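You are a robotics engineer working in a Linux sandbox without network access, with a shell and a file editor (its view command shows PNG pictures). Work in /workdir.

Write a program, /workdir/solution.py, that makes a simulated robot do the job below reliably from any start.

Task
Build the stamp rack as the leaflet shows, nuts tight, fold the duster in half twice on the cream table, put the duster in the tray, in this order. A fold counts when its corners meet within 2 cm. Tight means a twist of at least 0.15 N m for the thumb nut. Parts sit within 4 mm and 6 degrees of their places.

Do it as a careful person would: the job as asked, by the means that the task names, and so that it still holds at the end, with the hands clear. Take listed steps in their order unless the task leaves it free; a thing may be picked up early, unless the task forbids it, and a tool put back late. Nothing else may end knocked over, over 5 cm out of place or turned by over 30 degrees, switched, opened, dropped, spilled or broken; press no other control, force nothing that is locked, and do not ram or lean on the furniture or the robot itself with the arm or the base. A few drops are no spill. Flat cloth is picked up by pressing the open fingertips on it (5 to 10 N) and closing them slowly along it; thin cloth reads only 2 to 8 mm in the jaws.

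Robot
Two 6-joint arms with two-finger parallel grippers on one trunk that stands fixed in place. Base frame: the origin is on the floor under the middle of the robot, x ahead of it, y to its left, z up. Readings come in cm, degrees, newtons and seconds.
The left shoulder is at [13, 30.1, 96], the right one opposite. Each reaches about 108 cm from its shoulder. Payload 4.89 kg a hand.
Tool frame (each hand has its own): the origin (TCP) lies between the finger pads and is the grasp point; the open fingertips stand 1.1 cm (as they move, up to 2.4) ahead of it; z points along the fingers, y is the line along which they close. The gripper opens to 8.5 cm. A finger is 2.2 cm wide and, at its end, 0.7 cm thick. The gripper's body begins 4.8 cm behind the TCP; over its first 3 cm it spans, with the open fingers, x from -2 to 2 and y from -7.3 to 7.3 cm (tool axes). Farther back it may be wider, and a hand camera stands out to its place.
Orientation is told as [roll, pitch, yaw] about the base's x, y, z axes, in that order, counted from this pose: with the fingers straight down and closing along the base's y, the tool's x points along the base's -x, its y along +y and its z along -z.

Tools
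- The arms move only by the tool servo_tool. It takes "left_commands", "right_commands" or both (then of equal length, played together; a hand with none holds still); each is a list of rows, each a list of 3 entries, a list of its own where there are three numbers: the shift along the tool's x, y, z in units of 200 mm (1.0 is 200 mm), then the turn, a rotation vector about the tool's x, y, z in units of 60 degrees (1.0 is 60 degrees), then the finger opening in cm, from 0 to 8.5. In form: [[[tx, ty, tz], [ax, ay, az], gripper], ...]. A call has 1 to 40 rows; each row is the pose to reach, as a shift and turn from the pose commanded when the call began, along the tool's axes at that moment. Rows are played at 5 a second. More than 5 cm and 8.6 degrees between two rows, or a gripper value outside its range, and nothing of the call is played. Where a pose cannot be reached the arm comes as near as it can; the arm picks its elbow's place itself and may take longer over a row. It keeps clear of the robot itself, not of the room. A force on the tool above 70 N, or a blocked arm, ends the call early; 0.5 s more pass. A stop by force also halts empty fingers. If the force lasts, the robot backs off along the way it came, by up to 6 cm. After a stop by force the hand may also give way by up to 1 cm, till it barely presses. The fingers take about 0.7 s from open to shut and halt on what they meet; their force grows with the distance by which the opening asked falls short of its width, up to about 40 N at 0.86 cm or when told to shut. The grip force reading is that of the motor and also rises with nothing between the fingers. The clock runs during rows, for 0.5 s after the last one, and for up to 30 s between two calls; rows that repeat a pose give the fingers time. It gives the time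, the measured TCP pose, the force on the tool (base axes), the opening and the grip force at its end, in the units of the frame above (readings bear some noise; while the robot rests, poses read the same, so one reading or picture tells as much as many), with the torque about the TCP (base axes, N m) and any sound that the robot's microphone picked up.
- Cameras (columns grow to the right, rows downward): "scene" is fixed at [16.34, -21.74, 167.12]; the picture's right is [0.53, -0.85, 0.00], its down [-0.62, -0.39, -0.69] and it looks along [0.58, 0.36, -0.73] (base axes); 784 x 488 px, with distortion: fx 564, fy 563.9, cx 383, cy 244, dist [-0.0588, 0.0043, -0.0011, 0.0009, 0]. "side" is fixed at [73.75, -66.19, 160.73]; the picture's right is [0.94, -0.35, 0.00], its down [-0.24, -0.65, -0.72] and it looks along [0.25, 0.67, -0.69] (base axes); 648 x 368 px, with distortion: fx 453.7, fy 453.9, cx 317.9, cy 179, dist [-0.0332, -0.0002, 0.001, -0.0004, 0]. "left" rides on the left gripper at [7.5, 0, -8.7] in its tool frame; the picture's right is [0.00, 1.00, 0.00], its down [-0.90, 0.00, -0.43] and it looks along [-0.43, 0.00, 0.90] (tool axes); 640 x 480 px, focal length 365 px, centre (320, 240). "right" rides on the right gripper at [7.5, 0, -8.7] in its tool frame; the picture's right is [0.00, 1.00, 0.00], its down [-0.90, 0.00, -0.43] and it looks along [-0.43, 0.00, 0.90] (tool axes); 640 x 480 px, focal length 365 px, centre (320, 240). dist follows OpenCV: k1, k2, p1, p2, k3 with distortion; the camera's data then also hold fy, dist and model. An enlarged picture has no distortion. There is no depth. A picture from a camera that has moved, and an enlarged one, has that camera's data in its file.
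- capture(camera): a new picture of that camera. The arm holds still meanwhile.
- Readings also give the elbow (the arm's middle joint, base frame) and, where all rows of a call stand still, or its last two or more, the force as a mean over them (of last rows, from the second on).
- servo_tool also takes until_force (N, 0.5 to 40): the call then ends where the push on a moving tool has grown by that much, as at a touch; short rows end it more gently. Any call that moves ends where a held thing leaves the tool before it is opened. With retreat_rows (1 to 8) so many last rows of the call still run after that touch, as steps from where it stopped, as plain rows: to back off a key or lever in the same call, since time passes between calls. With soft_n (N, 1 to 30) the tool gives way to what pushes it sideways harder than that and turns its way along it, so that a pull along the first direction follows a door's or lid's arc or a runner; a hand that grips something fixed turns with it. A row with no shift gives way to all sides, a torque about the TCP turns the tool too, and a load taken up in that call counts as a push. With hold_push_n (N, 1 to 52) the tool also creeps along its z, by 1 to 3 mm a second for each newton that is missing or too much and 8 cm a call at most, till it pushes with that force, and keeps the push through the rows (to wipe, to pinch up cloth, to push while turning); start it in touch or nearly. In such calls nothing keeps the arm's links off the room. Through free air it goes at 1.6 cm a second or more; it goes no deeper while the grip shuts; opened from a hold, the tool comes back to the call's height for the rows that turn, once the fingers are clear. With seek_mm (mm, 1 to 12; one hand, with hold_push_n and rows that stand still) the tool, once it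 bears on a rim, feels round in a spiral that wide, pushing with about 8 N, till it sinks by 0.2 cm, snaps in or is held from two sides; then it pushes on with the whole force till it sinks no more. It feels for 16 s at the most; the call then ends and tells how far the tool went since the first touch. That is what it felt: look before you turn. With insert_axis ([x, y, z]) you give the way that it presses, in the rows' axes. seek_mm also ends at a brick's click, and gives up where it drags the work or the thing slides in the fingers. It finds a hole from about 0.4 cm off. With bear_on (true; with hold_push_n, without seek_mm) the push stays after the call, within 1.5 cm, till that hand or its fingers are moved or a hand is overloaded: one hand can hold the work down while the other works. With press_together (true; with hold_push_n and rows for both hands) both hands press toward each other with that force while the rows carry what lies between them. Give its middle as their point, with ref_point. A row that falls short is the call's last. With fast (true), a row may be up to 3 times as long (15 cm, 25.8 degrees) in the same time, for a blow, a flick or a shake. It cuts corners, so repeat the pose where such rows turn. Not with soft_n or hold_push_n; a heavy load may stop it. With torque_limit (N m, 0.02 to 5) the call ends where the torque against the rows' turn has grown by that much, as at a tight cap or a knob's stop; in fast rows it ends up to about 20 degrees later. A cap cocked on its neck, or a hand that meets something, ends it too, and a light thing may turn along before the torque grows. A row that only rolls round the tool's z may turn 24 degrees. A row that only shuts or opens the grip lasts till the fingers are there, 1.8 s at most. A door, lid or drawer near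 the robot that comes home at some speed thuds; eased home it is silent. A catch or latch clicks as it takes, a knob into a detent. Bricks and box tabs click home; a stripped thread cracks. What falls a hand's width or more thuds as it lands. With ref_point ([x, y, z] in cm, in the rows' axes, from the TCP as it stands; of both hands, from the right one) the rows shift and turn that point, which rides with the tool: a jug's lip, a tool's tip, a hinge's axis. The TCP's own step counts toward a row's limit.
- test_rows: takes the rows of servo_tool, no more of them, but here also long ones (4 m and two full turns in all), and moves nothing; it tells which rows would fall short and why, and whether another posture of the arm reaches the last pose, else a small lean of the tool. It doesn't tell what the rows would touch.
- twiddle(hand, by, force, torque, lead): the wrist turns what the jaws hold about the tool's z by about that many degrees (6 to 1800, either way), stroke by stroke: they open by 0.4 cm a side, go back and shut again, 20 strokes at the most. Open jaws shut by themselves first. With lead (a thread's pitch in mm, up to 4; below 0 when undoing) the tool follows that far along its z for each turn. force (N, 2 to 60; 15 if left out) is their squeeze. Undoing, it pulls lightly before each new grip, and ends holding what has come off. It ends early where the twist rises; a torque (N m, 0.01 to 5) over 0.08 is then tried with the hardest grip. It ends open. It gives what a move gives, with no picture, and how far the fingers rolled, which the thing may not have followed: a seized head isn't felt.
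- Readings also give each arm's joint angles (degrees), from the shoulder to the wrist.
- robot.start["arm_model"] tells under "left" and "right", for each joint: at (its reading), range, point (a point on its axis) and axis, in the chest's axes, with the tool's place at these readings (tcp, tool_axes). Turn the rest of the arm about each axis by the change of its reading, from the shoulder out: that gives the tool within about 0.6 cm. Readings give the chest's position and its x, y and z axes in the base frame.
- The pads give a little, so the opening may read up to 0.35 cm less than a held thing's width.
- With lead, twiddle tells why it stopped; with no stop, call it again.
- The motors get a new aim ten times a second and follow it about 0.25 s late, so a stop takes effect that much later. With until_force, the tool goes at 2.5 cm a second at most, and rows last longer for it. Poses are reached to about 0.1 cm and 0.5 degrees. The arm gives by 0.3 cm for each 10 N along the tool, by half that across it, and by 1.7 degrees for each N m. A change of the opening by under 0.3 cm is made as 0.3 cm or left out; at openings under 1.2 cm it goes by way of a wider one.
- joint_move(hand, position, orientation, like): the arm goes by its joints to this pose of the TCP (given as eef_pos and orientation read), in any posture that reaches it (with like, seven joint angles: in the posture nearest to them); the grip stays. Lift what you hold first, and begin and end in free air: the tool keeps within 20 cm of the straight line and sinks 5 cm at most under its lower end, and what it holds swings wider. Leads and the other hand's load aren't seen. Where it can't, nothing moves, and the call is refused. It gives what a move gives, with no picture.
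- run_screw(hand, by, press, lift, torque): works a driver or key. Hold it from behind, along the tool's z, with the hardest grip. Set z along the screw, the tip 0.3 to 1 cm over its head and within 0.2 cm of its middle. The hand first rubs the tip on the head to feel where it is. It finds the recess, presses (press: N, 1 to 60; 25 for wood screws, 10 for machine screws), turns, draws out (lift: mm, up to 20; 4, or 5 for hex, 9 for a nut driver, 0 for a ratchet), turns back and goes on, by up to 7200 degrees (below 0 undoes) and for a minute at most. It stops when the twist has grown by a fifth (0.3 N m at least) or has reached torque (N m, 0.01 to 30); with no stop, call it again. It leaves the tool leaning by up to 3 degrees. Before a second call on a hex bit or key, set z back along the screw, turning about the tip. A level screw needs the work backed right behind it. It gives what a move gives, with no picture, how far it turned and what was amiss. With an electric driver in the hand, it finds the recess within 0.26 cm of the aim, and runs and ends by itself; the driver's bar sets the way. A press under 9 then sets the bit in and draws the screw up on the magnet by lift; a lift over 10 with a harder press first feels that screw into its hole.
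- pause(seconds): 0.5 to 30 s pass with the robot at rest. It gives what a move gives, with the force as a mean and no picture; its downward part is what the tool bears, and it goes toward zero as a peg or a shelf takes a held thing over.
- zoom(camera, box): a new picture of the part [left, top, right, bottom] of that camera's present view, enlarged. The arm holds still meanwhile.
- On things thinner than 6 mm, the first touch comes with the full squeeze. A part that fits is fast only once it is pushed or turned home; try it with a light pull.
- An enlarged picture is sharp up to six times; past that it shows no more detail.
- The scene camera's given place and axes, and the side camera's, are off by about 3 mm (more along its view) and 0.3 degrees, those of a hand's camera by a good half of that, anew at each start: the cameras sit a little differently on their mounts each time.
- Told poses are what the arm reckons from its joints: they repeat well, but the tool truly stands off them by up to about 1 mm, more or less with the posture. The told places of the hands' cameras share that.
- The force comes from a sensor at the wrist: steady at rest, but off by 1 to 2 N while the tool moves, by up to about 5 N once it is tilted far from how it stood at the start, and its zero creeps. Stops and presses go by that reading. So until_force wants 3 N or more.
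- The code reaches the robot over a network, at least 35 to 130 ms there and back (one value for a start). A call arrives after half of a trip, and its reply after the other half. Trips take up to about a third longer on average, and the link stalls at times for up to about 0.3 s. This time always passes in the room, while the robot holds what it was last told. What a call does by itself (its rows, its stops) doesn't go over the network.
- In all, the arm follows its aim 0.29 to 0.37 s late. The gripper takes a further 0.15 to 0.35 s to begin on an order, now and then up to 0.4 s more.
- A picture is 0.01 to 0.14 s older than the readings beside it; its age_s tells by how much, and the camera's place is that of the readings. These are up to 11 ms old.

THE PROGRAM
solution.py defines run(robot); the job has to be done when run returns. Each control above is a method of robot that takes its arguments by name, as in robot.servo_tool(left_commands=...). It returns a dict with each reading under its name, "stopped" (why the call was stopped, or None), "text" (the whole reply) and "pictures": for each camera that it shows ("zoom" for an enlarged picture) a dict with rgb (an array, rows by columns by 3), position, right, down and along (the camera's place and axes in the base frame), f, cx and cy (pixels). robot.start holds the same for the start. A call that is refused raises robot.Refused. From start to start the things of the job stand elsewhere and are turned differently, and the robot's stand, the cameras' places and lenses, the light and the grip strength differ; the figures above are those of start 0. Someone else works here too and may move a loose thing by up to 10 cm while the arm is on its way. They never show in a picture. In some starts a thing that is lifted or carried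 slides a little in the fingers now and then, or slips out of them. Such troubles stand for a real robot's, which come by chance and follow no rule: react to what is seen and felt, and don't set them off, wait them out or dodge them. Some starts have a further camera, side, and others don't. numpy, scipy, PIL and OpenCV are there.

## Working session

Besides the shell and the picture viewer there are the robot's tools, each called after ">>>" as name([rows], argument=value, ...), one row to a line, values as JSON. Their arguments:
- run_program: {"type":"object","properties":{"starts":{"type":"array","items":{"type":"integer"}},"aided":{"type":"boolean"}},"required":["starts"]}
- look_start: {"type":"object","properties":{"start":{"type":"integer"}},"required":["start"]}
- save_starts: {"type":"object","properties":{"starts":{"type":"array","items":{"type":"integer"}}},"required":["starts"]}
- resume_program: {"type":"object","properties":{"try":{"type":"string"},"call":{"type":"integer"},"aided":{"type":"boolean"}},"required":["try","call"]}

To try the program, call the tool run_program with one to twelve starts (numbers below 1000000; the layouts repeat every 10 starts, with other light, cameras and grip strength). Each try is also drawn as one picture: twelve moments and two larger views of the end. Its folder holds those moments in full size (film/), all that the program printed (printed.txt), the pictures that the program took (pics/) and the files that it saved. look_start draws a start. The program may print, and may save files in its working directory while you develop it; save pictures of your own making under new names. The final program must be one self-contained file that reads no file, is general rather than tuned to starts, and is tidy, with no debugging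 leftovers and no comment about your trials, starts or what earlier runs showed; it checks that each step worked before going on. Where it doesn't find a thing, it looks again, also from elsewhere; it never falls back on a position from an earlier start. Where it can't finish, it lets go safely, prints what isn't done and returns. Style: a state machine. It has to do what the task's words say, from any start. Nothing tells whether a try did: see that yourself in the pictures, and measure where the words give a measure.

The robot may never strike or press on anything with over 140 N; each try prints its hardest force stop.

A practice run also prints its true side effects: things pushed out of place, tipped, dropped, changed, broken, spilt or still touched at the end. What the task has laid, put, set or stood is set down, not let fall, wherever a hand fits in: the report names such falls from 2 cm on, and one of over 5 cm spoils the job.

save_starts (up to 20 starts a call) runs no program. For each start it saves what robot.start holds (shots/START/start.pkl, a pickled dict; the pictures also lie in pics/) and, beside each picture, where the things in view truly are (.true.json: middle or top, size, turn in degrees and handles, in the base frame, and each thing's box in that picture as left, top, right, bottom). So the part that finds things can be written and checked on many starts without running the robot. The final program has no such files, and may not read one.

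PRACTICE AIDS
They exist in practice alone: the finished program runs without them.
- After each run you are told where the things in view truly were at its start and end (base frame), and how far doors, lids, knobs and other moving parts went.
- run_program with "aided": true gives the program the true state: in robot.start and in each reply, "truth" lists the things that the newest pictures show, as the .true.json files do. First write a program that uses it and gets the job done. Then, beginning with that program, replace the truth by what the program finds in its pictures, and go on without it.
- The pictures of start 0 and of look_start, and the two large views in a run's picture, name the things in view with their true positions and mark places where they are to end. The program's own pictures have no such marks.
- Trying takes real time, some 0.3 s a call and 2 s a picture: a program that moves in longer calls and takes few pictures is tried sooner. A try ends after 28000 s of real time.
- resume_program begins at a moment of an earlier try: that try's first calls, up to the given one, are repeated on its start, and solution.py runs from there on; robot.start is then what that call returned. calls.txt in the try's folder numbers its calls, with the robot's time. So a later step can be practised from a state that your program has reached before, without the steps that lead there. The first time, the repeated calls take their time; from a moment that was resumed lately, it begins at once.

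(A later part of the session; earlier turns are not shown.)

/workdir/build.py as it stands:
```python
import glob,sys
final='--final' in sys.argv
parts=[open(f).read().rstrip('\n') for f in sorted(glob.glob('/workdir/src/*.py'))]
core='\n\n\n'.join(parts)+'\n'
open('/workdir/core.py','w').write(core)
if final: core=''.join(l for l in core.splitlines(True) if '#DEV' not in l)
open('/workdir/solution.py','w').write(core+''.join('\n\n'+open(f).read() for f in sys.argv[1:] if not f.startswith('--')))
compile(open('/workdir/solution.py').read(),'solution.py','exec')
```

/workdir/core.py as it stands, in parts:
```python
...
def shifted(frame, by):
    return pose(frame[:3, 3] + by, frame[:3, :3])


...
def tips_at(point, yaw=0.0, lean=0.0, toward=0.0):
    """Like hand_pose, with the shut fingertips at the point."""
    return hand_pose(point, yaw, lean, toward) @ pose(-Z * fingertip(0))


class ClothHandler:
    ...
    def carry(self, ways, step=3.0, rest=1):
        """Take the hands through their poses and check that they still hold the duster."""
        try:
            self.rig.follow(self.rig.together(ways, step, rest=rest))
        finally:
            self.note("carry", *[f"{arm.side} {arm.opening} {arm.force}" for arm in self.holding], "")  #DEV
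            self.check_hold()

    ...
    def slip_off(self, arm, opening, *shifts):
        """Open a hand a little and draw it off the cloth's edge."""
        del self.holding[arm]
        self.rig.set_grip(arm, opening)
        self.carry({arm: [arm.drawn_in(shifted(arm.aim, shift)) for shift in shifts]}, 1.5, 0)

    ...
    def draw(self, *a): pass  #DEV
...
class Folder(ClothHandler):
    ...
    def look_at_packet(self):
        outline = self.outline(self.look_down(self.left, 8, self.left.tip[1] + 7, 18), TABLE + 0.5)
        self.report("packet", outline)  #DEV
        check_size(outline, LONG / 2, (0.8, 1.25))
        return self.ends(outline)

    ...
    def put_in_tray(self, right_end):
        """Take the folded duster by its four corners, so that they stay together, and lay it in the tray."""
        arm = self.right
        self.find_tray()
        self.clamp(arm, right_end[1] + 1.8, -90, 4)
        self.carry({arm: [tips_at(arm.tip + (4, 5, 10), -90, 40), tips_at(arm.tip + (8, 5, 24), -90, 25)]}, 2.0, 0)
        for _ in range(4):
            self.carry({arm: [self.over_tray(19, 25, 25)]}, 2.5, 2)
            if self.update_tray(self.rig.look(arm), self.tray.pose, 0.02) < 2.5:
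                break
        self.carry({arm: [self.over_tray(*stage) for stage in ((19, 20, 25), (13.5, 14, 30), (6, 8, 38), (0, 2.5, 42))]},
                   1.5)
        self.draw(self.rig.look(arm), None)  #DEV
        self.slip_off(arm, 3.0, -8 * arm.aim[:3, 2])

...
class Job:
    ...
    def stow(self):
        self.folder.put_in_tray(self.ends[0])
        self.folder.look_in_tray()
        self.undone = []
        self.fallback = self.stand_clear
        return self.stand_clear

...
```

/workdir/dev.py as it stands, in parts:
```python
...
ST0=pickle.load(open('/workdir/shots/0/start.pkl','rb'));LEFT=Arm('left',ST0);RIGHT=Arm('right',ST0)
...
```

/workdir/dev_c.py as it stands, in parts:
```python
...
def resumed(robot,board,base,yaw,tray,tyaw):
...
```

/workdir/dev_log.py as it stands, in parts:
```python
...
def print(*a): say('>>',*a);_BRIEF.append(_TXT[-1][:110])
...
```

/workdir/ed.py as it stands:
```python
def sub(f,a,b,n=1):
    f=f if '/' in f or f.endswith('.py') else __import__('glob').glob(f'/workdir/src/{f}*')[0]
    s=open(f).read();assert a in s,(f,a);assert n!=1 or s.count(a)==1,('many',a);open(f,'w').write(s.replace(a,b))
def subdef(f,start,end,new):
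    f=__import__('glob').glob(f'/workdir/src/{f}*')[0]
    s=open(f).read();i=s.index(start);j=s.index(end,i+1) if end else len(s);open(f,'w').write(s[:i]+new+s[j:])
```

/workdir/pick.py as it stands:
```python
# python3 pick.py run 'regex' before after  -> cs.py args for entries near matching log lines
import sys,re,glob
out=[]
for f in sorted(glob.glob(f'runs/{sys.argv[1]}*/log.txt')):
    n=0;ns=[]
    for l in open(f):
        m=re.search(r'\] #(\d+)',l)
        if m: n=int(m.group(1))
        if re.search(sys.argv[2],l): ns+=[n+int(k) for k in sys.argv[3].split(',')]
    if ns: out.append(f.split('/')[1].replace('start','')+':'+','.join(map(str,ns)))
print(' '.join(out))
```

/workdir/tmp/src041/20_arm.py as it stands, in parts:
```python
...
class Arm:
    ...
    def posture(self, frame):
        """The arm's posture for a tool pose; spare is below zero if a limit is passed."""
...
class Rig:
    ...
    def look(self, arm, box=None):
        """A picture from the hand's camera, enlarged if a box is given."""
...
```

View /workdir/tmp/a.png

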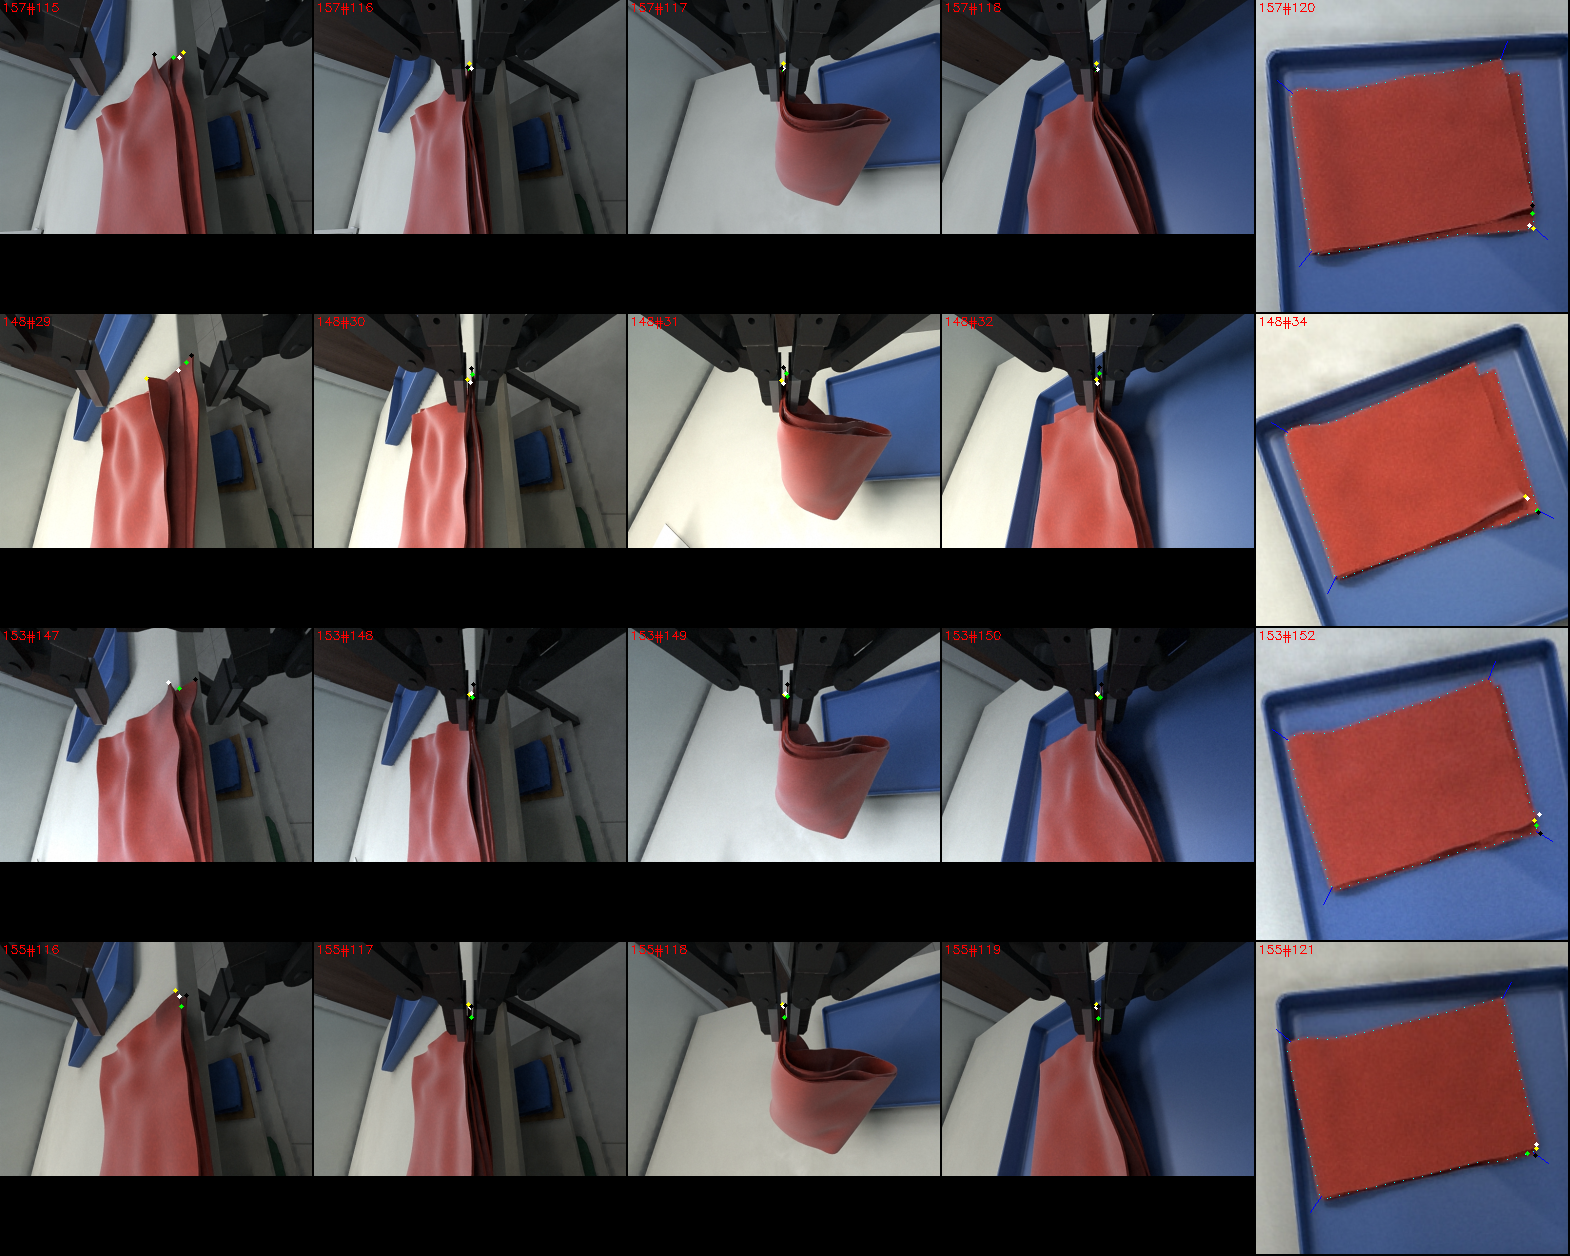

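```bash
cd /workdir && cat dev_c.py dev_g.py dev_f.py; grep -n "" runs/042_start148/log.txt | sed -n '1,8p' | cut -c1-200; grep -A22 '>> packet' runs/042_start148/log.txt | cut -c1-170; grep -n "def tips_at" -A3 src/80_cloth.py; grep -n "def hand_pose" -A8 src/*.py
```

```text
def TD():
    return next((t for t in SPY.truth or [] if t['name']=='duster'),None)
def _draw(self,view,o):
    t=TD();SPY.log.append(dict(label='cloth',call=SPY.calls,views=[_pack(view)],outline=None if o is None else o.points[::2],tips=[] if o is None else [tuple(x) for x in o.tips],truth=t))
    say(f'#{len(SPY.log)-1}','-' if o is None else f'area {o.area:.0f} {o.length:.1f}x{o.width:.1f}',t and (t['own_corners'],t['lies_open']))
ClothHandler.draw=_draw;ClothHandler.note=lambda self,*a: say(*a)
ClothHandler.snap=lambda F,size: snap(F,np.mean([a.position for a in F.holding],0)-Z*size/5,size)
def setup(robot):
    J=Job(robot);rig=J.rig;b=J.builder
    J.prepare()
    b.travel(hand_pose((68,56,TABLE+30)),WIDE);v=rig.look(rig.left);b.bench.search(b.bench.board,[v]);m=b.bench.board.middle
    b.travel(hand_pose(at_height(m,TABLE+30)+(4,-13,0)),WIDE);v=rig.look(rig.left);b.bench.search(b.bench.base,[v])
    n=0
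    for t in list(SPY.truth):
        if t['name'] in('round stamp','thumb nut','stamp knob') and t['centre'][1]<m[1]-12.5:
            c=np.array(t['centre']);z=max(t['foot_top_z'][1]-1.3,74.3)+2.3;up=hand_pose(at_height(c,95),90 if c[1]>m[1]-16 else 0);dn=shifted(up,Z*(z-95));far=hand_pose((m[0]-8+4*n,m[1]+24,95));n+=1
            rig.glide(rig.left,[up,dn],grip=5.,rest=2);rig.set_grip(rig.left,0);rig.glide(rig.left,[up,far,shifted(far,Z*(z+1-95))],4.9);rig.set_grip(rig.left,5.);rig.glide(rig.left,[far],4.9)
    for i in (1,2,3,4,5,9,10,11):
        p=b.candidates(PLACES[i])[0];p.pose=b.target(PLACES[i]);p.fitted=True
    say('STATE',b.bench.board.pose[:3,3].tolist(),b.bench.base.pose[:3,3].tolist(),b.bench.base.yaw)
    return J
def scene(F):
    p=F.rig.robot.capture(camera='scene')['pictures']['scene'];t=TD()
    SPY.log.append(dict(label='scene',jpg=cv2.imencode('.jpg',p['rgb'][...,::-1])[1].tobytes(),cam={k:v for k,v in p.items() if k!='rgb'},truth=t));say(f'#{len(SPY.log)-1} scene',t and t['own_corners'])
def resumed(robot,board,base,yaw,tray,tyaw):
    J=Job(robot);b=J.builder;B=b.bench
    B.board.pose=level((*board,TABLE),0);B.base.pose=level((*base,TABLE),yaw)
    for i in (1,2,3,4,5,9,10,11):
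        p=b.candidates(PLACES[i])[0];p.pose=b.target(PLACES[i]);p.fitted=True
    F=J.folder;F.tray.pose=level((*tray,TABLE),tyaw);B.fixtures=[F.tray];F.front=58.5 if board[0]<77 else 63.5;J.leave_rack();J.fallback=J.set_duster_down
    for a in F.arms:
        if a.opening<1.5: a.grip=0.;F.holding[a]=lean_and_yaw(a.aim)[1]
    return J
_CAM={}
def snap(F,centre,size=50,cam='scene'):
    r=F.rig.robot
    if cam not in _CAM: _CAM[cam]=r.capture(camera=cam)['pictures'][cam]
    c=_CAM[cam];P=np.array([c['right'],c['down'],c['along']])@(np.array(centre)-c['position']);u=P[:2]/P[2]*c['f']+(c['cx'],c['cy']);h=size/2*c['f']/P[2]
    H,W=c['rgb'].shape[:2];u=np.clip(u,h,(W-h,H-h))
    p=r.zoom(camera=cam,box=[int(v) for v in (*(u-h),*(u+h))])['pictures']['zoom'];t=TD()
    SPY.log.append(dict(label='snap',jpg=cv2.imencode('.jpg',p['rgb'][...,::-1])[1].tobytes(),cam={k:v for k,v in p.items() if k!='rgb'},truth=t));say(f'#{len(SPY.log)-1} snap',t and (t['own_corners'],t['centre']))

def gaps():
    if not TD(): return ''
    c=np.array(TD()['own_corners']);return np.sort([norm(a-b) for a,b in itertools.combinations(c,2)]).round(1)
def rep(l,o): print(l,f'{o.area:.0f} {o.length:.1f}x{o.width:.1f}',gaps())
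HANGS=[]
def _probe(F):
    if not SPY.r.start.get('truth'): return
    a=next(iter(F.holding));F.rig.robot.capture(camera='scene');t=TD()
    HANGS.append(t and np.sort(norm(np.array(t['own_corners'])-a.tip)).round().astype(int).tolist());say('hang',a.side,HANGS[-1])
    if t: c=np.array(t['own_corners']);say('inhand',apply(inverse(a.pose),c[norm(c-a.tip).argmin()])-Z*fingertip(0))
ClothHandler.probe=_probe
def cz(): return np.array(TD()['own_corners']).round(1).tolist()
def near(F,arm,p,h=16):
    F.travel({arm:hand_pose(at_height(p,TABLE+h))},WIDE);return F.outline(F.rig.look(arm))
def r92(robot): return resumed(robot,(74.5,54.92),(95.04,41.56),-0.39,(77.4,-13.88),-51.47)
Folder.report=lambda s,l,o:rep(l,o);Job.trace=lambda s,n:say('==',n)
def _watch(F,arms):
    if len(arms)<2: return
    for a in arms:
        F.draw(F.rig.look(a),None)
    t=TD()
    if t: c=np.array(t['own_corners']);say('rel',*[(c[norm(c-a.tip).argmin()]-at_height(a.tip,74)).round(1) for a in F.arms])
ClothHandler.watch=_watch
def main(robot):
    SPY.wall=1500
    J=setup(robot);b=J.builder;B=b.bench;ch=b.site()@inverse(B.base.pose)
    for p in B.known():
        if p is not B.board: p.pose=ch@p.pose
    J.leave_rack();J.run(J.measure_table)
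def main(robot):
    SPY.wall=2900
    _run(robot)
1:[30 34s] STATE [74.54782958220517, 65.12151029232308, 74.0] [94.7577939642596, 53.261700151472105, 74.0] 0.02
2:[30 34s] == measure_table
3:[32 39s] front 58.60
4:[32 39s] == find_tray
5:[34 42s] tray [76.53 -5.2  76.  ] 21.00 0.99
6:[34 42s] #0 - ([[72.4, 17.9, 74.1], [71.4, 27.4, 75.8], [83.4, 24.0, 74.1], [86.2, 13.7, 74.1]], 0.31)
7:[34 42s] == inspect_duster
8:[36 46s] #1 area 261 18.7x18.4 ([[72.4, 17.9, 74.1], [71.4, 27.4, 75.8], [83.4, 24.0, 74.1], [86.2, 13.7, 74.1]], 0.31)
[139 265s] >> packet 221 17.9x12.9 [0.8 1.3 1.4 2.2 3.  3.1]
[139 265s] == stow
[141 268s] tray [76.53 -5.2  76.  ] 21.00 0.99
[141 268s] #28 - ([[57.6, 11.6, 74.2], [59.3, 12.8, 76.3], [58.0, 12.2, 74.6], [56.6, 12.2, 74.8]], 0.26)
[143 275s] carry 
[144 275s] #29 - ([[57.6, 11.6, 74.2], [59.3, 12.8, 76.3], [58.0, 12.2, 74.6], [56.6, 12.2, 74.8]], 0.26)
[146 279s] clamped 0 0.55 [1.9 5.2 3.5]
[147 279s] #30 - ([[57.3, 11.6, 75.0], [56.9, 12.8, 75.7], [57.6, 12.2, 75.0], [56.4, 12.2, 75.7]], 0.26)
[148 283s] carry right 0.43 [-0.2  3.  -1.3] 
[149 286s] carry right 0.43 [ 0.2  3.  -0.5] 
[150 286s] tray [76.11 -4.9  76.  ] 24.00 0.52
[150 286s] #31 - ([[83.4, 5.4, 100.1], [82.9, 6.6, 100.9], [83.4, 6.2, 100.0], [82.8, 5.9, 101.3]], 0.11)
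[151 291s] carry right 0.43 [ 1.   5.3 -0.4] 
[152 291s] #32 - ([[78.5, -12.6, 77.6], [77.7, -11.6, 78.3], [78.4, -11.8, 77.6], [77.5, -12.3, 78.6]], 0.26)
[154 295s] carry 
[156 298s] tray [76.74 -5.32 76.  ] 21.00 0.54
[156 298s] #33 - ([[76.6, -13.6, 74.5], [77.3, -12.2, 76.4], [77.5, -12.7, 74.9], [76.3, -13.5, 75.2]], 0.27)
[156 298s] #34 area 221 17.9x13.3 ([[76.6, -13.6, 74.5], [77.3, -12.2, 76.4], [77.5, -12.7, 74.9], [76.3, -13.5, 75.2]], 0.27)
[156 298s] >> tray 221 17.9x13.3 [0.8 1.3 1.5 1.6 2.  2.5]
[156 298s] == stand_clear
[157 301s] >> The job is done.
[157 301s] >> END real 749 pics 54
36:def tips_at(point, yaw=0.0, lean=0.0, toward=0.0):
37-    """Like hand_pose, with the shut fingertips at the point."""
38-    return hand_pose(point, yaw, lean, toward) @ pose(-Z * fingertip(0))
39-
src/10_geom.py:77:def hand_pose(position, yaw=0.0, lean=0.0, toward=0.0):
src/10_geom.py-78-    """Fingers down and turned by yaw, then leant so that they point toward a bearing."""
src/10_geom.py-79-    return pose(position, turn(heading(toward - 90) * lean) @ turn(Z * yaw) @ DOWN)
src/10_geom.py-80-
src/10_geom.py-81-
src/10_geom.py-82-def lean_and_yaw(frame):
src/10_geom.py-83-    """Split a tool's orientation into its lean (a rotation vector) and its yaw."""
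src/10_geom.py-84-    lean = swing(-Z, frame[:3, 2])
src/10_geom.py-85-    return lean, bearing(-(turn(-lean) @ frame[:3, 0]))
```

```bash
cd /workdir && export PYTHONPATH=$PYTHONPATH:/workdir && sed -n 31,125p src/20_arm.py; cat > tmp/t.py <<'E'
from dev import *
for x in (58.3,63.3):
  for y in (0,12,25,38):
    print(x,y,[ (l,round(RIGHT.posture(tips_at((x,y,78),-90,l,0)).spare,1),round(RIGHT.posture(tips_at((x,y,78),-90,l,0)).roll)) for l in (55,70,80,90,100,110)])
print(RIGHT.posture(tips_at((58.3,5,78),-90,100,0)).joints)
print(ST0['arm_model']['right']['range'])
E
python3 tmp/t.py; grep -B16 '>> packet' runs/042_start148/log.txt | cut -c1-170; grep -A3 -E '^ *(13[0-6]) ' runs/042_start148/calls.txt | cut -c1-150 | head -12
```

```text
class Arm:
    """One arm: its readings, the pose it was last told to take, and what it can reach."""

    def __init__(self, side, start):
        self.side = side
        model = start["arm_model"][side]
        point, axis = np.array(model["point"]), np.array(model["axis"])
        across = axis[1]
        self.shoulder = point[0] + start["chest position"]
        self.upper = norm(cross(point[3] - point[1], across))
        self.fore = norm(cross(point[4] - point[3], across))
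        self.offset = (point[5] - point[0]) @ across
        self.knuckle = abs((point[6] - point[5]) @ axis[5])
        self.length = abs((np.array(model["tcp"]) - point[5]) @ axis[6])
        self.camera_shift = np.zeros(3)
        self.white = None
        self.read(start)
        self.aim = self.pose
        self.grip = min(self.opening, WIDE)

    def read(self, reply):
        rotation = Rotation.from_euler("xyz", reply[f"{self.side}_orientation"], degrees=True)
        self.pose = pose(reply[f"{self.side}_eef_pos"], rotation.as_matrix() @ DOWN)
        self.force = np.array(reply[f"{self.side}_wrist_force"], float)
        self.torque = np.array(reply[f"{self.side}_torque"], float)
        self.opening = float(reply[f"{self.side}_opening"])

    @property
    def position(self):
        return self.pose[:3, 3]

    @property
    def tip(self):
        """Where the shut fingertips are."""
        return apply(self.pose, Z * fingertip(0))

    @property
    def unloaded(self):
        """Where the tool would be if the arm did not give way to a clear push."""
        return shifted(self.pose, -GIVE * self.force * (norm(self.force) > 7))

    def posture(self, frame):
        """The arm's posture for a tool pose; spare is below zero if a limit is passed."""
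        along = frame[:3, 2]
        wrist = frame[:3, 3] - self.length * along - self.shoulder
        radius = max(math.hypot(wrist[0], wrist[1]), abs(self.offset) + 1)
        pan = bearing(wrist) - math.degrees(math.asin(self.offset / radius))
        out, across = heading(pan), heading(pan + 90)
        link = cross(along, across)
        squareness = math.sqrt(link @ link)
        link /= max(squareness, 1e-6)
        knuckle = wrist - self.knuckle * link
        end = knuckle - self.offset * across
        span = math.sqrt(end @ end)
        roll = math.degrees(math.atan2(cross(link, frame[:3, 0]) @ along, -link @ frame[:3, 0]))
        spare = min(self.upper + self.fore - 0.5 - span, span - 24,
                    (171 - abs(roll)) / 3, (squareness - 0.5) * 30)
        raised = math.acos(min(1.0, (self.upper ** 2 + span ** 2 - self.fore ** 2) / (2 * self.upper * span)))
        rise = math.atan2(end[2], end @ out) + raised
        elbow = self.upper * (math.cos(rise) * out + math.sin(rise) * Z)
        joints = np.array([wrist + 8 * along, wrist - 2 * along, wrist, knuckle - 2 * link, knuckle, end, elbow])
        return Posture(pan, roll, spare, joints + self.shoulder)

    def reaches(self, frame, spare=0.0):
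        return self.posture(frame).spare >= spare

    def outward(self, point):
        return bearing(np.asarray(point)[:2] - self.shoulder[:2])

    def drawn_in(self, frame):
        """The pose, moved toward the shoulder as far as the arm's length demands."""
        inward = -heading(self.outward(frame[:3, 3]))
        for distance in np.arange(0, 25, 0.25):
            if self.reaches(shifted(frame, inward * distance)):
                return shifted(frame, inward * distance)
        return frame

    def between(self, start, goal):
        """The way between two poses as a function of its share, and the angle turned on it.

        The hand turns the way round that keeps the last joint inside its range.
        """
        (lean0, yaw0), (lean1, yaw1) = lean_and_yaw(start), lean_and_yaw(goal)
        first, last = self.posture(start), self.posture(goal)
        expected = last.roll + last.pan - first.roll - first.pan
        spin = expected + wrap(yaw1 - yaw0 - expected)

        def way(share):
            rotation = turn(lean0 + share * (lean1 - lean0)) @ turn(Z * (yaw0 + share * spin)) @ DOWN
            return pose(start[:3, 3] + share * (goal[:3, 3] - start[:3, 3]), rotation)

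        probes = [way(share)[:3, :3] for share in np.linspace(0, 1, 5)]
        return way, 4 * max(norm(turn_vector(a.T @ b)) for a, b in zip(probes, probes[1:]))

    def line(self, goals, step=4.0, start=None):
58.3 0 [(55, 10.7, -115), (70, 8.5, -107), (80, 7.4, -99), (90, 7.0, -90), (100, 7.4, -81), (110, 8.5, -73)]
58.3 12 [(55, 8.8, -123), (70, 5.7, -112), (80, 4.2, -102), (90, 3.6, -90), (100, 4.2, -78), (110, 5.7, -68)]
58.3 25 [(55, 7.2, -129), (70, 3.4, -118), (80, 1.5, -106), (90, 0.8, -90), (100, np.float64(0.7), -74), (110, np.float64(-3.3), -62)]
58.3 38 [(55, np.float64(4.3), -135), (70, 1.7, -123), (80, np.float64(-1.5), -109), (90, np.float64(-6.4), -90), (100, np.float64(-11.2), -71), (110, np.float64(-15.0), -57)]
63.3 0 [(55, 11.4, -112), (70, 9.5, -105), (80, 8.7, -98), (90, 8.3, -90), (100, 8.7, -82), (110, 9.5, -75)]
63.3 12 [(55, 9.5, -120), (70, 6.8, -110), (80, 5.6, -101), (90, 5.1, -90), (100, 5.6, -79), (110, np.float64(5.9), -70)]
63.3 25 [(55, 7.9, -126), (70, 4.5, -115), (80, 2.9, -104), (90, 2.2, -90), (100, np.float64(-0.9), -76), (110, np.float64(-4.9), -65)]
63.3 38 [(55, np.float64(2.1), -132), (70, np.float64(-0.1), -120), (80, np.float64(-3.4), -107), (90, np.float64(-7.9), -90), (100, np.float64(-12.5), -73), (110, np.float64(-16.4), -60)]
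[[ 39.97   5.    74.77]
 [ 30.12   5.    73.03]
 [ 32.09   5.    73.38]
 [ 34.14   7.16  61.76]
 [ 33.8    6.8   63.7 ]
 [ 43.53  -2.42  63.7 ]
 [ 35.04 -11.37 100.9 ]]
[[-170.0, 170.0], [-95.0, 112.0], [0.0, 0.0], [2.0, 164.0], [-66.0, 273.0], [-170.0, 170.0], [-175.0, 175.0]]
[120 227s] carry left 0.29 [-0.2  0.1 -0.4] 
[122 230s] #22 area 426 36.1x12.6 ([[58.5, 12.4, 74.2], [57.9, 48.2, 72.6], [56.8, 48.4, 73.4], [57.4, 12.8, 74.8]], 0.49)
[122 230s] >> strip 426 36.1x12.6 [ 1.3  1.4 35.5 35.6 35.8 36. ]
[122 230s] ends [-1.28 -1.69] [36.2]
[122 230s] == fold_twice
[124 237s] carry left 0.29 [ 0.   0.1 -0.7] 
[125 237s] #23 - ([[58.5, 12.4, 74.2], [57.9, 48.2, 72.6], [56.8, 48.4, 73.4], [57.4, 12.8, 74.8]], 0.49)
[127 241s] clamped 30 0.53 [5.2 7.5 0.3]
[128 241s] #24 - ([[58.4, 12.7, 74.2], [58.4, 47.6, 73.8], [56.1, 47.6, 75.2], [57.2, 13.1, 74.8]], 0.49)
[130 250s] carry left 0.2 [-2.6  1.4 -1.5] right 0.29 [ 2.4  2.3 -0.2] 
[131 250s] #25 - ([[58.6, 12.4, 74.2], [59.3, 18.4, 78.4], [57.3, 19.6, 79.9], [57.5, 12.7, 74.8]], 0.26)
[132 252s] carry left 0.2 [-3.6  1.7 -1.7] right 0.29 [ 2.7  1.7 -0.6] 
[133 252s] #26 - ([[57.6, 11.7, 74.1], [59.3, 13.6, 75.5], [57.3, 14.8, 77.0], [56.6, 12.3, 74.7]], 0.25)
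[135 256s] carry left 0.2 [-0.4  0.2 -0.7] 
[137 259s] carry 
[139 265s] #27 area 221 17.9x12.9 ([[57.6, 11.6, 74.2], [59.3, 12.8, 76.3], [58.0, 12.2, 74.6], [56.6, 12.2, 74.8]], 0.26)
[139 265s] >> packet 221 17.9x12.9 [0.8 1.3 1.4 2.2 3.  3.1]
130 249.6 s servo_tool
131 249.7 s capture
132 251.5 s servo_tool
133 251.6 s capture
134 252.9 s servo_tool
135 255.8 s servo_tool
136 257.1 s servo_tool
137 259.2 s servo_tool
138 265.1 s servo_tool
139 265.2 s capture
```

```bash
cd /workdir && export PYTHONPATH=$PYTHONPATH:/workdir && cp -r src tmp/src043 && cat > dev_t.py <<'E'
def main(robot):
    J=resumed(robot,(74.548,65.12),(93.5,52.5),0,(76.53,-5.2),21);F=J.folder;F.front=58.6;left,right=F.arms
    home=right.aim
    F.carry({right:[tips_at(right.tip+(1.5,1.5,4),-105,100)]},1.5,3);F.draw(F.rig.look(right),None)
    F.carry({right:[home]},1.5,2);F.draw(F.rig.look(right),None)
    F.slip_off(right, 1.7, (-4, 0, 0));F.draw(F.rig.look(right),None);F.carry({right:[shifted(right.aim,(-4,0,4))]})
    F.slip_off(left, 2.0, (3, 0, 0.3), (4, 0, 6))
    J.ends=F.look_at_packet();J.stow()
E
python3 build.py dev_log.py dev_c.py dev_t.py; sed -n 125,280p src/20_arm.py
```

```text
    def line(self, goals, step=4.0, start=None):
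        """Poses through the goals, near enough to each other to be rows."""
        poses, start = [], self.aim if start is None else start
        for goal in goals:
            way, angle = self.between(start, goal)
            count = max(1, math.ceil(norm(goal[:3, 3] - start[:3, 3]) / step), math.ceil(angle / 7.8))
            poses += [way((k + 1) / count) for k in range(count)]
            start = goal
        return poses

    def row(self, frame, grip):
        change = inverse(self.aim) @ frame
        return [(change[:3, 3] / 20).tolist(), (turn_vector(change[:3, :3]) / 60).tolist(), float(grip)]


class Rig:
    """The robot's controls, in terms of poses in the base frame."""

    def __init__(self, robot):
        self.robot = robot
        self.left, self.right = Arm("left", robot.start), Arm("right", robot.start)
        self.reply = robot.start
        self.heard = ""

    def servo(self, commands, **options):
        rows = {f"{arm.side}_commands": rows for arm, rows in commands.items()}
        try:
            self.reply = self.robot.servo_tool(**rows, **options)
        except self.robot.Refused as refusal:
            raise Setback(f"a move was refused: {refusal}") from refusal
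        self.left.read(self.reply)
        self.right.read(self.reply)
        self.heard += "".join(line for line in self.reply["text"].splitlines() if "heard" in line)
        return self.reply["stopped"]

    def play(self, tracks, **options):
        """Play equally long lists of (pose, opening). Returns why the call stopped early, or None."""
        tracks = {arm: list(track) for arm, track in tracks.items()}
        while any(tracks.values()):
            count = 40
            for arm, track in tracks.items():
                turned = [np.trace(arm.aim[:3, :3].T @ frame[:3, :3]) < -0.9 for frame, _ in track[:count]]
                count = max(1, turned.index(True)) if any(turned) else len(turned)
            commands = {arm: [arm.row(*entry) for entry in track[:count]] for arm, track in tracks.items()}
            stopped = self.servo(commands, **options)
            if not stopped and "hand out of" in self.reply["text"]:
                stopped = "out of reach"
            for arm, track in tracks.items():
                arm.aim, arm.grip = track[count - 1]
                del track[:count]
                astray = norm(arm.position - arm.aim[:3, 3]) > 0.8 + 0.07 * norm(arm.force)
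                if astray and not stopped and "hold_push_n" not in options:
                    stopped = "fell short"
            for arm in tracks:
                if stopped or "hold_push_n" in options:
                    arm.aim = arm.unloaded
                elif norm(arm.force) < 5:
                    arm.aim = arm.between(arm.aim, arm.pose)[0](0.35)
            if stopped:
                return stopped
        return None

    def follow(self, tracks):
        """Play tracks through free air. If anything stops them, go back a little; that is a setback."""
        ways = {arm: [arm.aim] + [frame for frame, _ in track] for arm, track in tracks.items()}
        stopped = self.play(tracks)
        if stopped:
            for arm, way in ways.items():
                reached = np.argmin([norm(apply(frame, LANDMARKS) - apply(arm.pose, LANDMARKS)).sum() for frame in way])
                self.glide(arm, way[max(reached - 2, 0):reached + 1][::-1])
            raise Setback(f"the hand stopped on its way ({stopped})")

    def glide(self, arm, goals, step=4.0, grip=None, rest=0, **options):
        """Move one hand through the goals. Returns why it stopped early, or None."""
        poses = arm.line(goals, step)
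        grip = arm.grip if grip is None else grip
        return self.play({arm: [(frame, grip) for frame in poses + poses[-1:] * rest]}, **options)

    def move(self, arm, goals, step=4.0, grip=None, rest=0):
        """Move one hand through free air; anything that stops it is a setback."""
        stopped = self.glide(arm, goals, step, grip, rest)
        if stopped == "fell short":
            stopped = self.glide(arm, goals[-1:], step, grip, rest)
        if stopped:
            raise Setback(f"the {arm.side} hand stopped on its way ({stopped})")

    def together(self, goals, step=3.0, grip=None, rest=0):
        """Tracks that take the hands through equally many goals, arriving at each at the same time."""
        tracks = {arm: [] for arm in goals}
        for stage in zip(*goals.values()):
            starts = [track[-1][0] if track else arm.aim for arm, track in tracks.items()]
            count = max(len(arm.line([goal], step, start)) for arm, start, goal in zip(goals, starts, stage))
            for arm, start, goal in zip(goals, starts, stage):
                way = arm.between(start, goal)[0]
                tracks[arm] += [(way((k + 1) / count), arm.grip if grip is None else grip) for k in range(count)]
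        return {arm: track + track[-1:] * rest for arm, track in tracks.items()}

    def set_grip(self, arm, opening):
        self.play({arm: [(arm.aim, opening)]})

    def settle(self, arm, goal, point=(0.0, 0.0, 0.0), tolerance=0.04, tries=5):
        """Nudge the hand until a point that rides with it is over its place in the goal pose."""
        for _ in range(tries):
            error = apply(goal, point) - apply(arm.pose, point)
            if norm(error[:2]) <= tolerance and abs(error[2]) <= 0.15:
                return
            self.move(arm, [shifted(arm.aim, 0.8 * error)])

    def roll(self, arm, angle, grip, sink=0.0, step=23.0, lead_in=0, end_grip=None, **options):
        """Turn the hand about its own axis, sinking as it goes."""
        count = max(1, math.ceil(abs(angle) / step))
        shares = [0.0] * lead_in + [(k + 1) / count for k in range(count)]
        rows = [[[0.0, 0.0, share * sink / 20], [0.0, 0.0, share * angle / 60], grip] for share in shares]
        if end_grip is not None:
            rows.append(rows[-1][:2] + [end_grip])
        stopped = self.servo({arm: rows}, **options)
        arm.grip = rows[-1][2]
        arm.aim = arm.unloaded if stopped or "hold_push_n" in options else arm.aim @ level(Z * sink, angle)
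        return stopped

    def calibrate(self, arm):
        """Learn the table's white and, from the open fingers before a plain background, where the camera really sits."""
        found = []
        for y in (14, 28, 0, 21):
            self.move(arm, [hand_pose((66, arm.shoulder[1] + y, TABLE + 26))], grip=WIDE, rest=2)
            arm.white = self.look(arm).white
            found.append(camera_offset([self.look(arm, (left, 270, left + 160, 390)) for left in (80, 400)]))
            if found[-1][0] > 0.87:
                break
        arm.camera_shift = max(found, key=lambda entry: entry[0])[1] - CAMERA

    def look(self, arm, box=None):
        """A picture from the hand's camera, enlarged if a box is given."""
        try:
            if box is None:
                picture = self.robot.capture(camera=arm.side)["pictures"][arm.side]
            else:
                picture = self.robot.zoom(camera=arm.side, box=[int(v) for v in box])["pictures"]["zoom"]
        except self.robot.Refused as refusal:
            raise Setback(f"a picture was refused: {refusal}") from refusal
        return View(picture, arm.pose, arm.opening, arm.camera_shift, arm.white)

    def look_at(self, arm, points, margin=1.0):
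        """An enlarged picture that just holds the points."""
        local = apply(inverse(arm.pose), points) - CAMERA - arm.camera_shift
        depth = np.maximum(local @ (-0.43, 0.0, 0.903), 1.0)
        pixels = np.c_[local[:, 1], local @ (-0.903, 0.0, -0.43)] * 365 / depth[:, None] + (320, 240)
        border = margin * 365 / depth.min()
        low, high = np.maximum(pixels.min(0) - border, 0), np.minimum(pixels.max(0) + border, (640, 480))
        size = np.array([4, 3]) * math.ceil(np.clip(max((high - low) / (4, 3)), 32, 160))
        if size[0] > 560:
            return self.look(arm)
        corner = np.clip(np.round((low + high - size) / 2), 0, (640, 480) - size)
        return self.look(arm, [*corner, *(corner + size)])
```

>>> resume_program(try="042_start148", call=132, aided=true)

```text
start 148: the program ran to its end; ended at 305 s after 29 calls; force stops 0; side effects: none; picture: runs/044_start148/film.png
truly, at the start (base frame, cm): stamp rack base middle [94.6, 53.1, 75.1], turned -90.0 degrees; small ink pad middle [90.1, 70.1, 74.8], turned -88.0 degrees; rack post middle [81.5, 74.0, 80.0], turned -90.0 degrees; rack post middle [81.5, 56.0, 80.0], turned -90.0 degrees; slotted bar middle [67.5, 65.0, 76.9], turned -90.0 degrees; round stamp middle [80.5, 65.0, 78.5], turned -90.0 degrees; round stamp middle [76.0, 50.6, 76.9], turned -86.0 degrees; round stamp middle [80.5, 69.6, 78.5], turned -90.0 degrees; thumb nut middle [91.9, 79.8, 74.7], turned -64.0 degrees; thumb nut middle [60.9, 66.4, 74.7], turned 48.0 degrees; stamp knob middle [68.1, 79.3, 75.1], turned 76.0 degrees; stamp knob middle [74.0, 65.0, 76.7], turned 90.0 degrees; stamp knob middle [84.4, 82.6, 75.1], turned -4.0 degrees; duster middle [78.7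, 22.1, 76.0], its own corners [[72.4, 17.9, 74.1], [71.4, 27.4, 75.8], [83.4, 24.0, 74.1], [86.2, 13.7, 74.1]], 31% lying open; cream table top [98.5, 34.0, 74.0], turned -90.0 degrees; duster tray top [76.2, -5.1, 74.4], turned -70.0 degrees
truly, at the end (base frame, cm): stamp rack base middle [94.6, 53.1, 75.1], turned -90.0 degrees; small ink pad middle [90.1, 70.1, 74.8], turned -88.0 degrees; rack post middle [81.5, 74.0, 80.0], turned -90.0 degrees; rack post middle [81.5, 56.0, 80.0], turned -90.0 degrees; slotted bar middle [67.5, 65.0, 76.9], turned -90.0 degrees; round stamp middle [80.5, 65.0, 78.5], turned -90.0 degrees; round stamp middle [83.2, 49.3, 75.6], turned 109.0 degrees; round stamp middle [80.5, 69.6, 78.5], turned -90.0 degrees; thumb nut middle [91.9, 79.8, 74.7], turned -64.0 degrees; thumb nut middle [60.9, 66.4, 74.7], turned 48.0 degrees; stamp knob middle [68.1, 79.3, 75.1], turned 76.0 degrees; stamp knob middle [74.0, 65.0, 76.7], turned 90.0 degrees; stamp knob middle [84.4, 82.6, 75.1], turned -4.0 degrees; duster middle [78.5, -4.0, 74.8], its own corners [[75.9, -14.2, 74.5], [76.3, -12.9, 76.3], [76.6, -13.3, 75.0], [75.5, -14.2, 75.1]], 27% lying open; cream table top [98.5, 34.0, 74.0], turned -90.0 degrees; duster tray top [76.2, -5.1, 74.4], turned -70.0 degrees
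[12 271s] >> packet 218 17.8x12.7 [0.9 1.3 1.3 2.2 2.9 3.1]
[29 305s] >> tray 214 17.6x12.8 [0.7 1.2 1.4 1.4 1.9 2.3]
[29 305s] >> END real 121 pics 10
```

```bash
cd /workdir && export PYTHONPATH=$PYTHONPATH:/workdir && cut -c1-150 runs/044_start148/log.txt | head -12; python3 cs.py -4 042_148:23,24,25,26 044_148:0,1,2,5
```

```text
[1 254s] carry left 0.24 [-7.   5.6  4.9] right 0.29 [ 7.8  0.3 -7.9] 
[2 254s] #0 - ([[57.6, 11.6, 74.1], [61.4, 14.9, 79.4], [58.8, 15.3, 79.1], [56.5, 12.2, 74.7]], 0.26)
[3 257s] carry left 0.2 [-2.7  1.  -1.4] right 0.29 [ 2.3  1.9 -0.1] 
[4 257s] #1 - ([[57.6, 11.6, 74.1], [59.4, 13.7, 75.5], [57.6, 15.0, 77.0], [56.6, 12.2, 74.8]], 0.26)
[6 260s] carry left 0.2 [-0.1  0.  -0.7] 
[7 260s] #2 - ([[57.6, 11.6, 74.1], [59.6, 12.7, 76.3], [58.0, 12.3, 74.6], [56.6, 12.2, 74.7]], 0.26)
[8 262s] carry left 0.2 [-0.8  0.3 -0.9] 
[10 266s] carry 
[12 271s] #3 area 218 17.8x12.7 ([[57.6, 11.6, 74.2], [59.2, 12.9, 76.3], [57.9, 12.4, 74.6], [56.6, 12.2, 74.7]], 0.26)
[12 271s] >> packet 218 17.8x12.7 [0.9 1.3 1.3 2.2 2.9 3.1]
[14 275s] tray [76.53 -5.2  76.  ] 21.00 0.99
[14 275s] #4 - ([[57.6, 11.6, 74.2], [59.2, 12.9, 76.3], [57.9, 12.4, 74.6], [56.6, 12.2, 74.7]], 0.26)
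```

View /workdir/tmp/a.png

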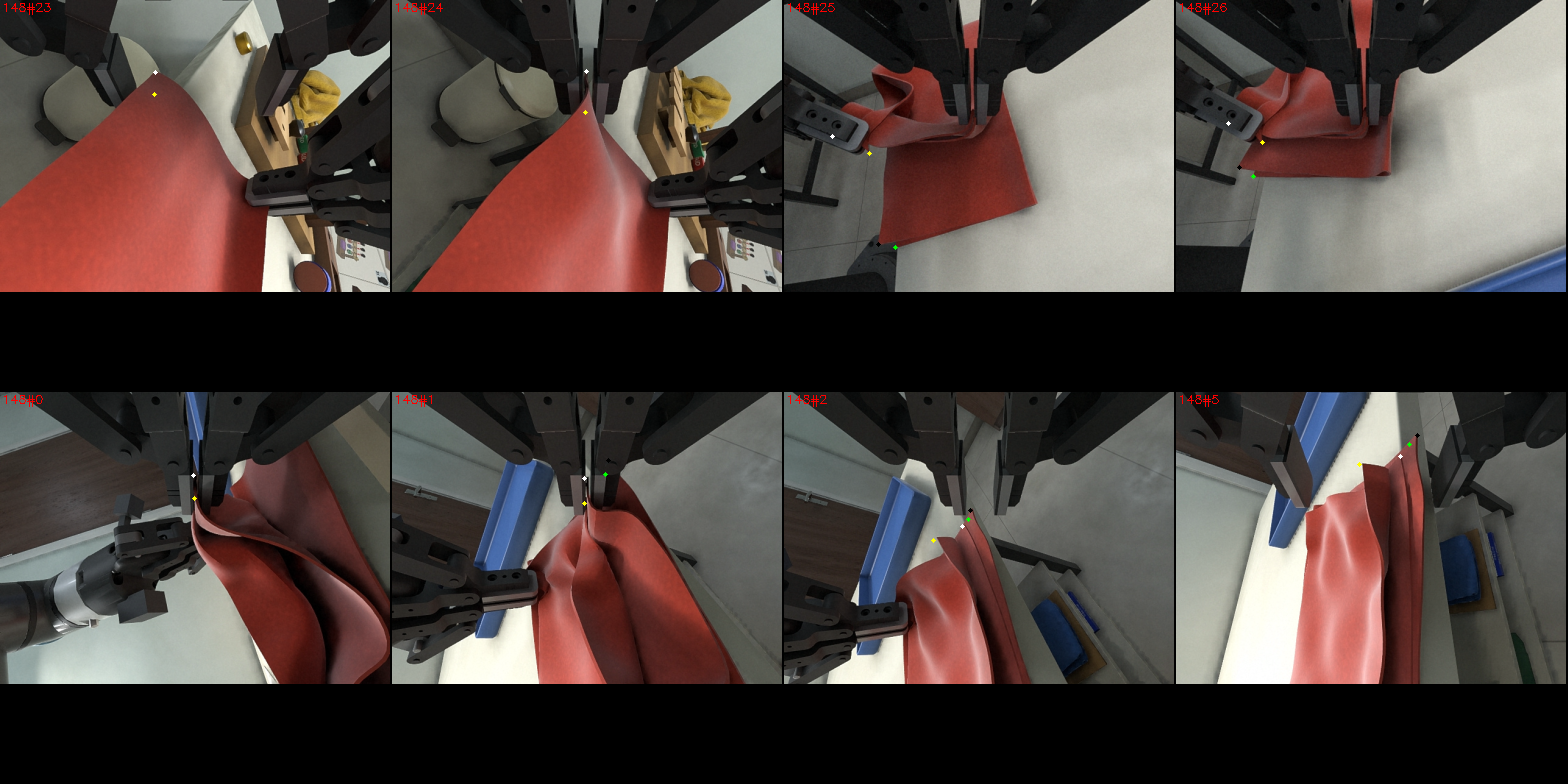

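```bash
cd /workdir && export PYTHONPATH=$PYTHONPATH:/workdir && python3 - <<'E'
from ed import *
sub('85','[tips_at(arm.tip + (4, 5, 10), -90, 40), tips_at(arm.tip + (8, 5, 24), -90, 25)]','[tips_at(arm.tip + (4, 5, 10), -90, 70), tips_at(arm.tip + (8, 5, 24), -90, 105)]')
E
cat > dev_t.py <<'E'
def main(robot):
    J=resumed(robot,(74.548,65.12),(93.5,52.5),0,(76.53,-5.2),21);F=J.folder;F.front=58.6;left,right=F.arms
    F.slip_off(right, 1.7, (-4, 0, 0),(-8,0,4))
    F.slip_off(left, 2.0, (3, 0, 0.3), (4, 0, 6))
    J.ends=F.look_at_packet();J.stow()
E
python3 build.py dev_log.py dev_c.py dev_t.py; python3 - <<'E'
from dev import *
for x in (66.3,71.3):
  for y in (2,17,22):
    print(x,y,[ (l,round(float(RIGHT.posture(tips_at((x,y,98),-90,l,0)).spare),1)) for l in (55,70,80,90,100,110,120)])
E
```

```text
66.3 2 [(55, 11.4), (70, 9.6), (80, 8.8), (90, 8.5), (100, 8.8), (110, 9.6), (120, 10.8)]
66.3 17 [(55, 9.3), (70, 6.5), (80, 5.2), (90, 4.7), (100, 5.2), (110, 6.5), (120, 3.9)]
66.3 22 [(55, 8.7), (70, 5.6), (80, 4.2), (90, 3.7), (100, 4.2), (110, 2.8), (120, -0.5)]
71.3 2 [(55, 11.9), (70, 10.4), (80, 9.7), (90, 9.4), (100, 9.7), (110, 10.4), (120, 11.4)]
71.3 17 [(55, 9.9), (70, 7.5), (80, 6.3), (90, 5.9), (100, 6.3), (110, 4.8), (120, 1.3)]
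71.3 22 [(55, 9.3), (70, 6.6), (80, 5.3), (90, 4.9), (100, 3.9), (110, 0.4), (120, -2.9)]
```

>>> resume_program(try="042_start148", call=132, aided=true)

```text
start 148: the program ran to its end; ended at 297 s after 23 calls; force stops 0; side effects: none; picture: runs/045_start148/film.png
truly, at the start (base frame, cm): stamp rack base middle [94.6, 53.1, 75.1], turned -90.0 degrees; small ink pad middle [90.1, 70.1, 74.8], turned -88.0 degrees; rack post middle [81.5, 74.0, 80.0], turned -90.0 degrees; rack post middle [81.5, 56.0, 80.0], turned -90.0 degrees; slotted bar middle [67.5, 65.0, 76.9], turned -90.0 degrees; round stamp middle [80.5, 65.0, 78.5], turned -90.0 degrees; round stamp middle [76.0, 50.6, 76.9], turned -86.0 degrees; round stamp middle [80.5, 69.6, 78.5], turned -90.0 degrees; thumb nut middle [91.9, 79.8, 74.7], turned -64.0 degrees; thumb nut middle [60.9, 66.4, 74.7], turned 48.0 degrees; stamp knob middle [68.1, 79.3, 75.1], turned 76.0 degrees; stamp knob middle [74.0, 65.0, 76.7], turned 90.0 degrees; stamp knob middle [84.4, 82.6, 75.1], turned -4.0 degrees; duster middle [78.7, 22.1, 76.0], its own corners [[72.4, 17.9, 74.1], [71.4, 27.4, 75.8], [83.4, 24.0, 74.1], [86.2, 13.7, 74.1]], 31% lying open; cream table top [98.5, 34.0, 74.0], turned -90.0 degrees; duster tray top [76.2, -5.1, 74.4], turned -70.0 degrees
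truly, at the end (base frame, cm): stamp rack base middle [94.6, 53.1, 75.1], turned -90.0 degrees; small ink pad middle [90.1, 70.1, 74.8], turned -88.0 degrees; rack post middle [81.5, 74.0, 80.0], turned -90.0 degrees; rack post middle [81.5, 56.0, 80.0], turned -90.0 degrees; slotted bar middle [67.5, 65.0, 76.9], turned -90.0 degrees; round stamp middle [80.5, 65.0, 78.5], turned -90.0 degrees; round stamp middle [83.2, 49.3, 75.6], turned 109.0 degrees; round stamp middle [80.5, 69.6, 78.5], turned -90.0 degrees; thumb nut middle [91.9, 79.8, 74.7], turned -64.0 degrees; thumb nut middle [60.9, 66.4, 74.7], turned 48.0 degrees; stamp knob middle [68.1, 79.3, 75.1], turned 76.0 degrees; stamp knob middle [74.0, 65.0, 76.7], turned 90.0 degrees; stamp knob middle [84.4, 82.6, 75.1], turned -4.0 degrees; duster middle [78.5, -3.8, 74.8], its own corners [[75.9, -14.1, 74.5], [76.5, -12.9, 76.2], [77.0, -13.2, 74.9], [75.5, -14.1, 75.0]], 27% lying open; cream table top [98.5, 34.0, 74.0], turned -90.0 degrees; duster tray top [76.2, -5.1, 74.4], turned -70.0 degrees
[6 264s] >> packet 219 17.8x12.8 [0.9 1.3 1.5 2.1 2.9 3.2]
[23 297s] >> tray 217 17.6x13.0 [0.6 1.4 1.5 1.8 2.  2.2]
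[23 297s] >> END real 90 pics 7
```

```bash
cd /workdir && export PYTHONPATH=$PYTHONPATH:/workdir && cut -c1-150 runs/045_start148/log.txt | tail -18; python3 cs.py -4 045_148:2,3,4,5,7 $(python3 pick.py 042_start148 '>> (view 22|smoothed|strip)' 0)
```

```text
[8 267s] tray [76.53 -5.2  76.  ] 21.00 0.99
[8 267s] #1 - ([[57.6, 11.6, 74.2], [59.3, 12.7, 76.3], [58.1, 12.2, 74.6], [56.6, 12.2, 74.7]], 0.27)
[10 274s] carry 
[11 274s] #2 - ([[57.6, 11.6, 74.2], [59.3, 12.7, 76.3], [58.1, 12.2, 74.6], [56.6, 12.2, 74.7]], 0.27)
[13 278s] clamped 0 0.55 [2.3 5.  5. ]
[14 278s] #3 - ([[57.3, 11.6, 74.9], [56.8, 12.8, 75.7], [57.6, 12.2, 74.9], [56.4, 12.2, 75.7]], 0.26)
[15 281s] carry right 0.43 [ 1.   5.9 -1.6] 
[16 284s] carry right 0.43 [ 0.5  3.1 -1.2] 
[17 284s] tray [76.11 -4.9  76.  ] 24.00 0.50
[17 284s] #4 - ([[82.7, 4.8, 100.0], [82.1, 5.9, 100.8], [82.7, 5.5, 99.9], [82.0, 5.3, 101.2]], 0.12)
[18 290s] carry right 0.43 [ 0.8  4.9 -1.2] 
[19 290s] #5 - ([[77.7, -13.4, 77.3], [76.9, -12.4, 78.1], [77.7, -12.6, 77.3], [76.8, -13.1, 78.4]], 0.26)
[21 294s] carry 
[23 297s] tray [76.75 -5.32 76.  ] 21.00 0.54
[23 297s] #6 - ([[75.9, -14.1, 74.5], [76.5, -12.9, 76.2], [77.0, -13.2, 74.9], [75.5, -14.1, 75.0]], 0.27)
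[23 297s] #7 area 217 17.6x13.0 ([[75.9, -14.1, 74.5], [76.5, -12.9, 76.2], [77.0, -13.2, 74.9], [75.5, -14.1, 75.0]], 0.27)
[23 297s] >> tray 217 17.6x13.0 [0.6 1.4 1.5 1.8 2.  2.2]
[23 297s] >> END real 90 pics 7
```

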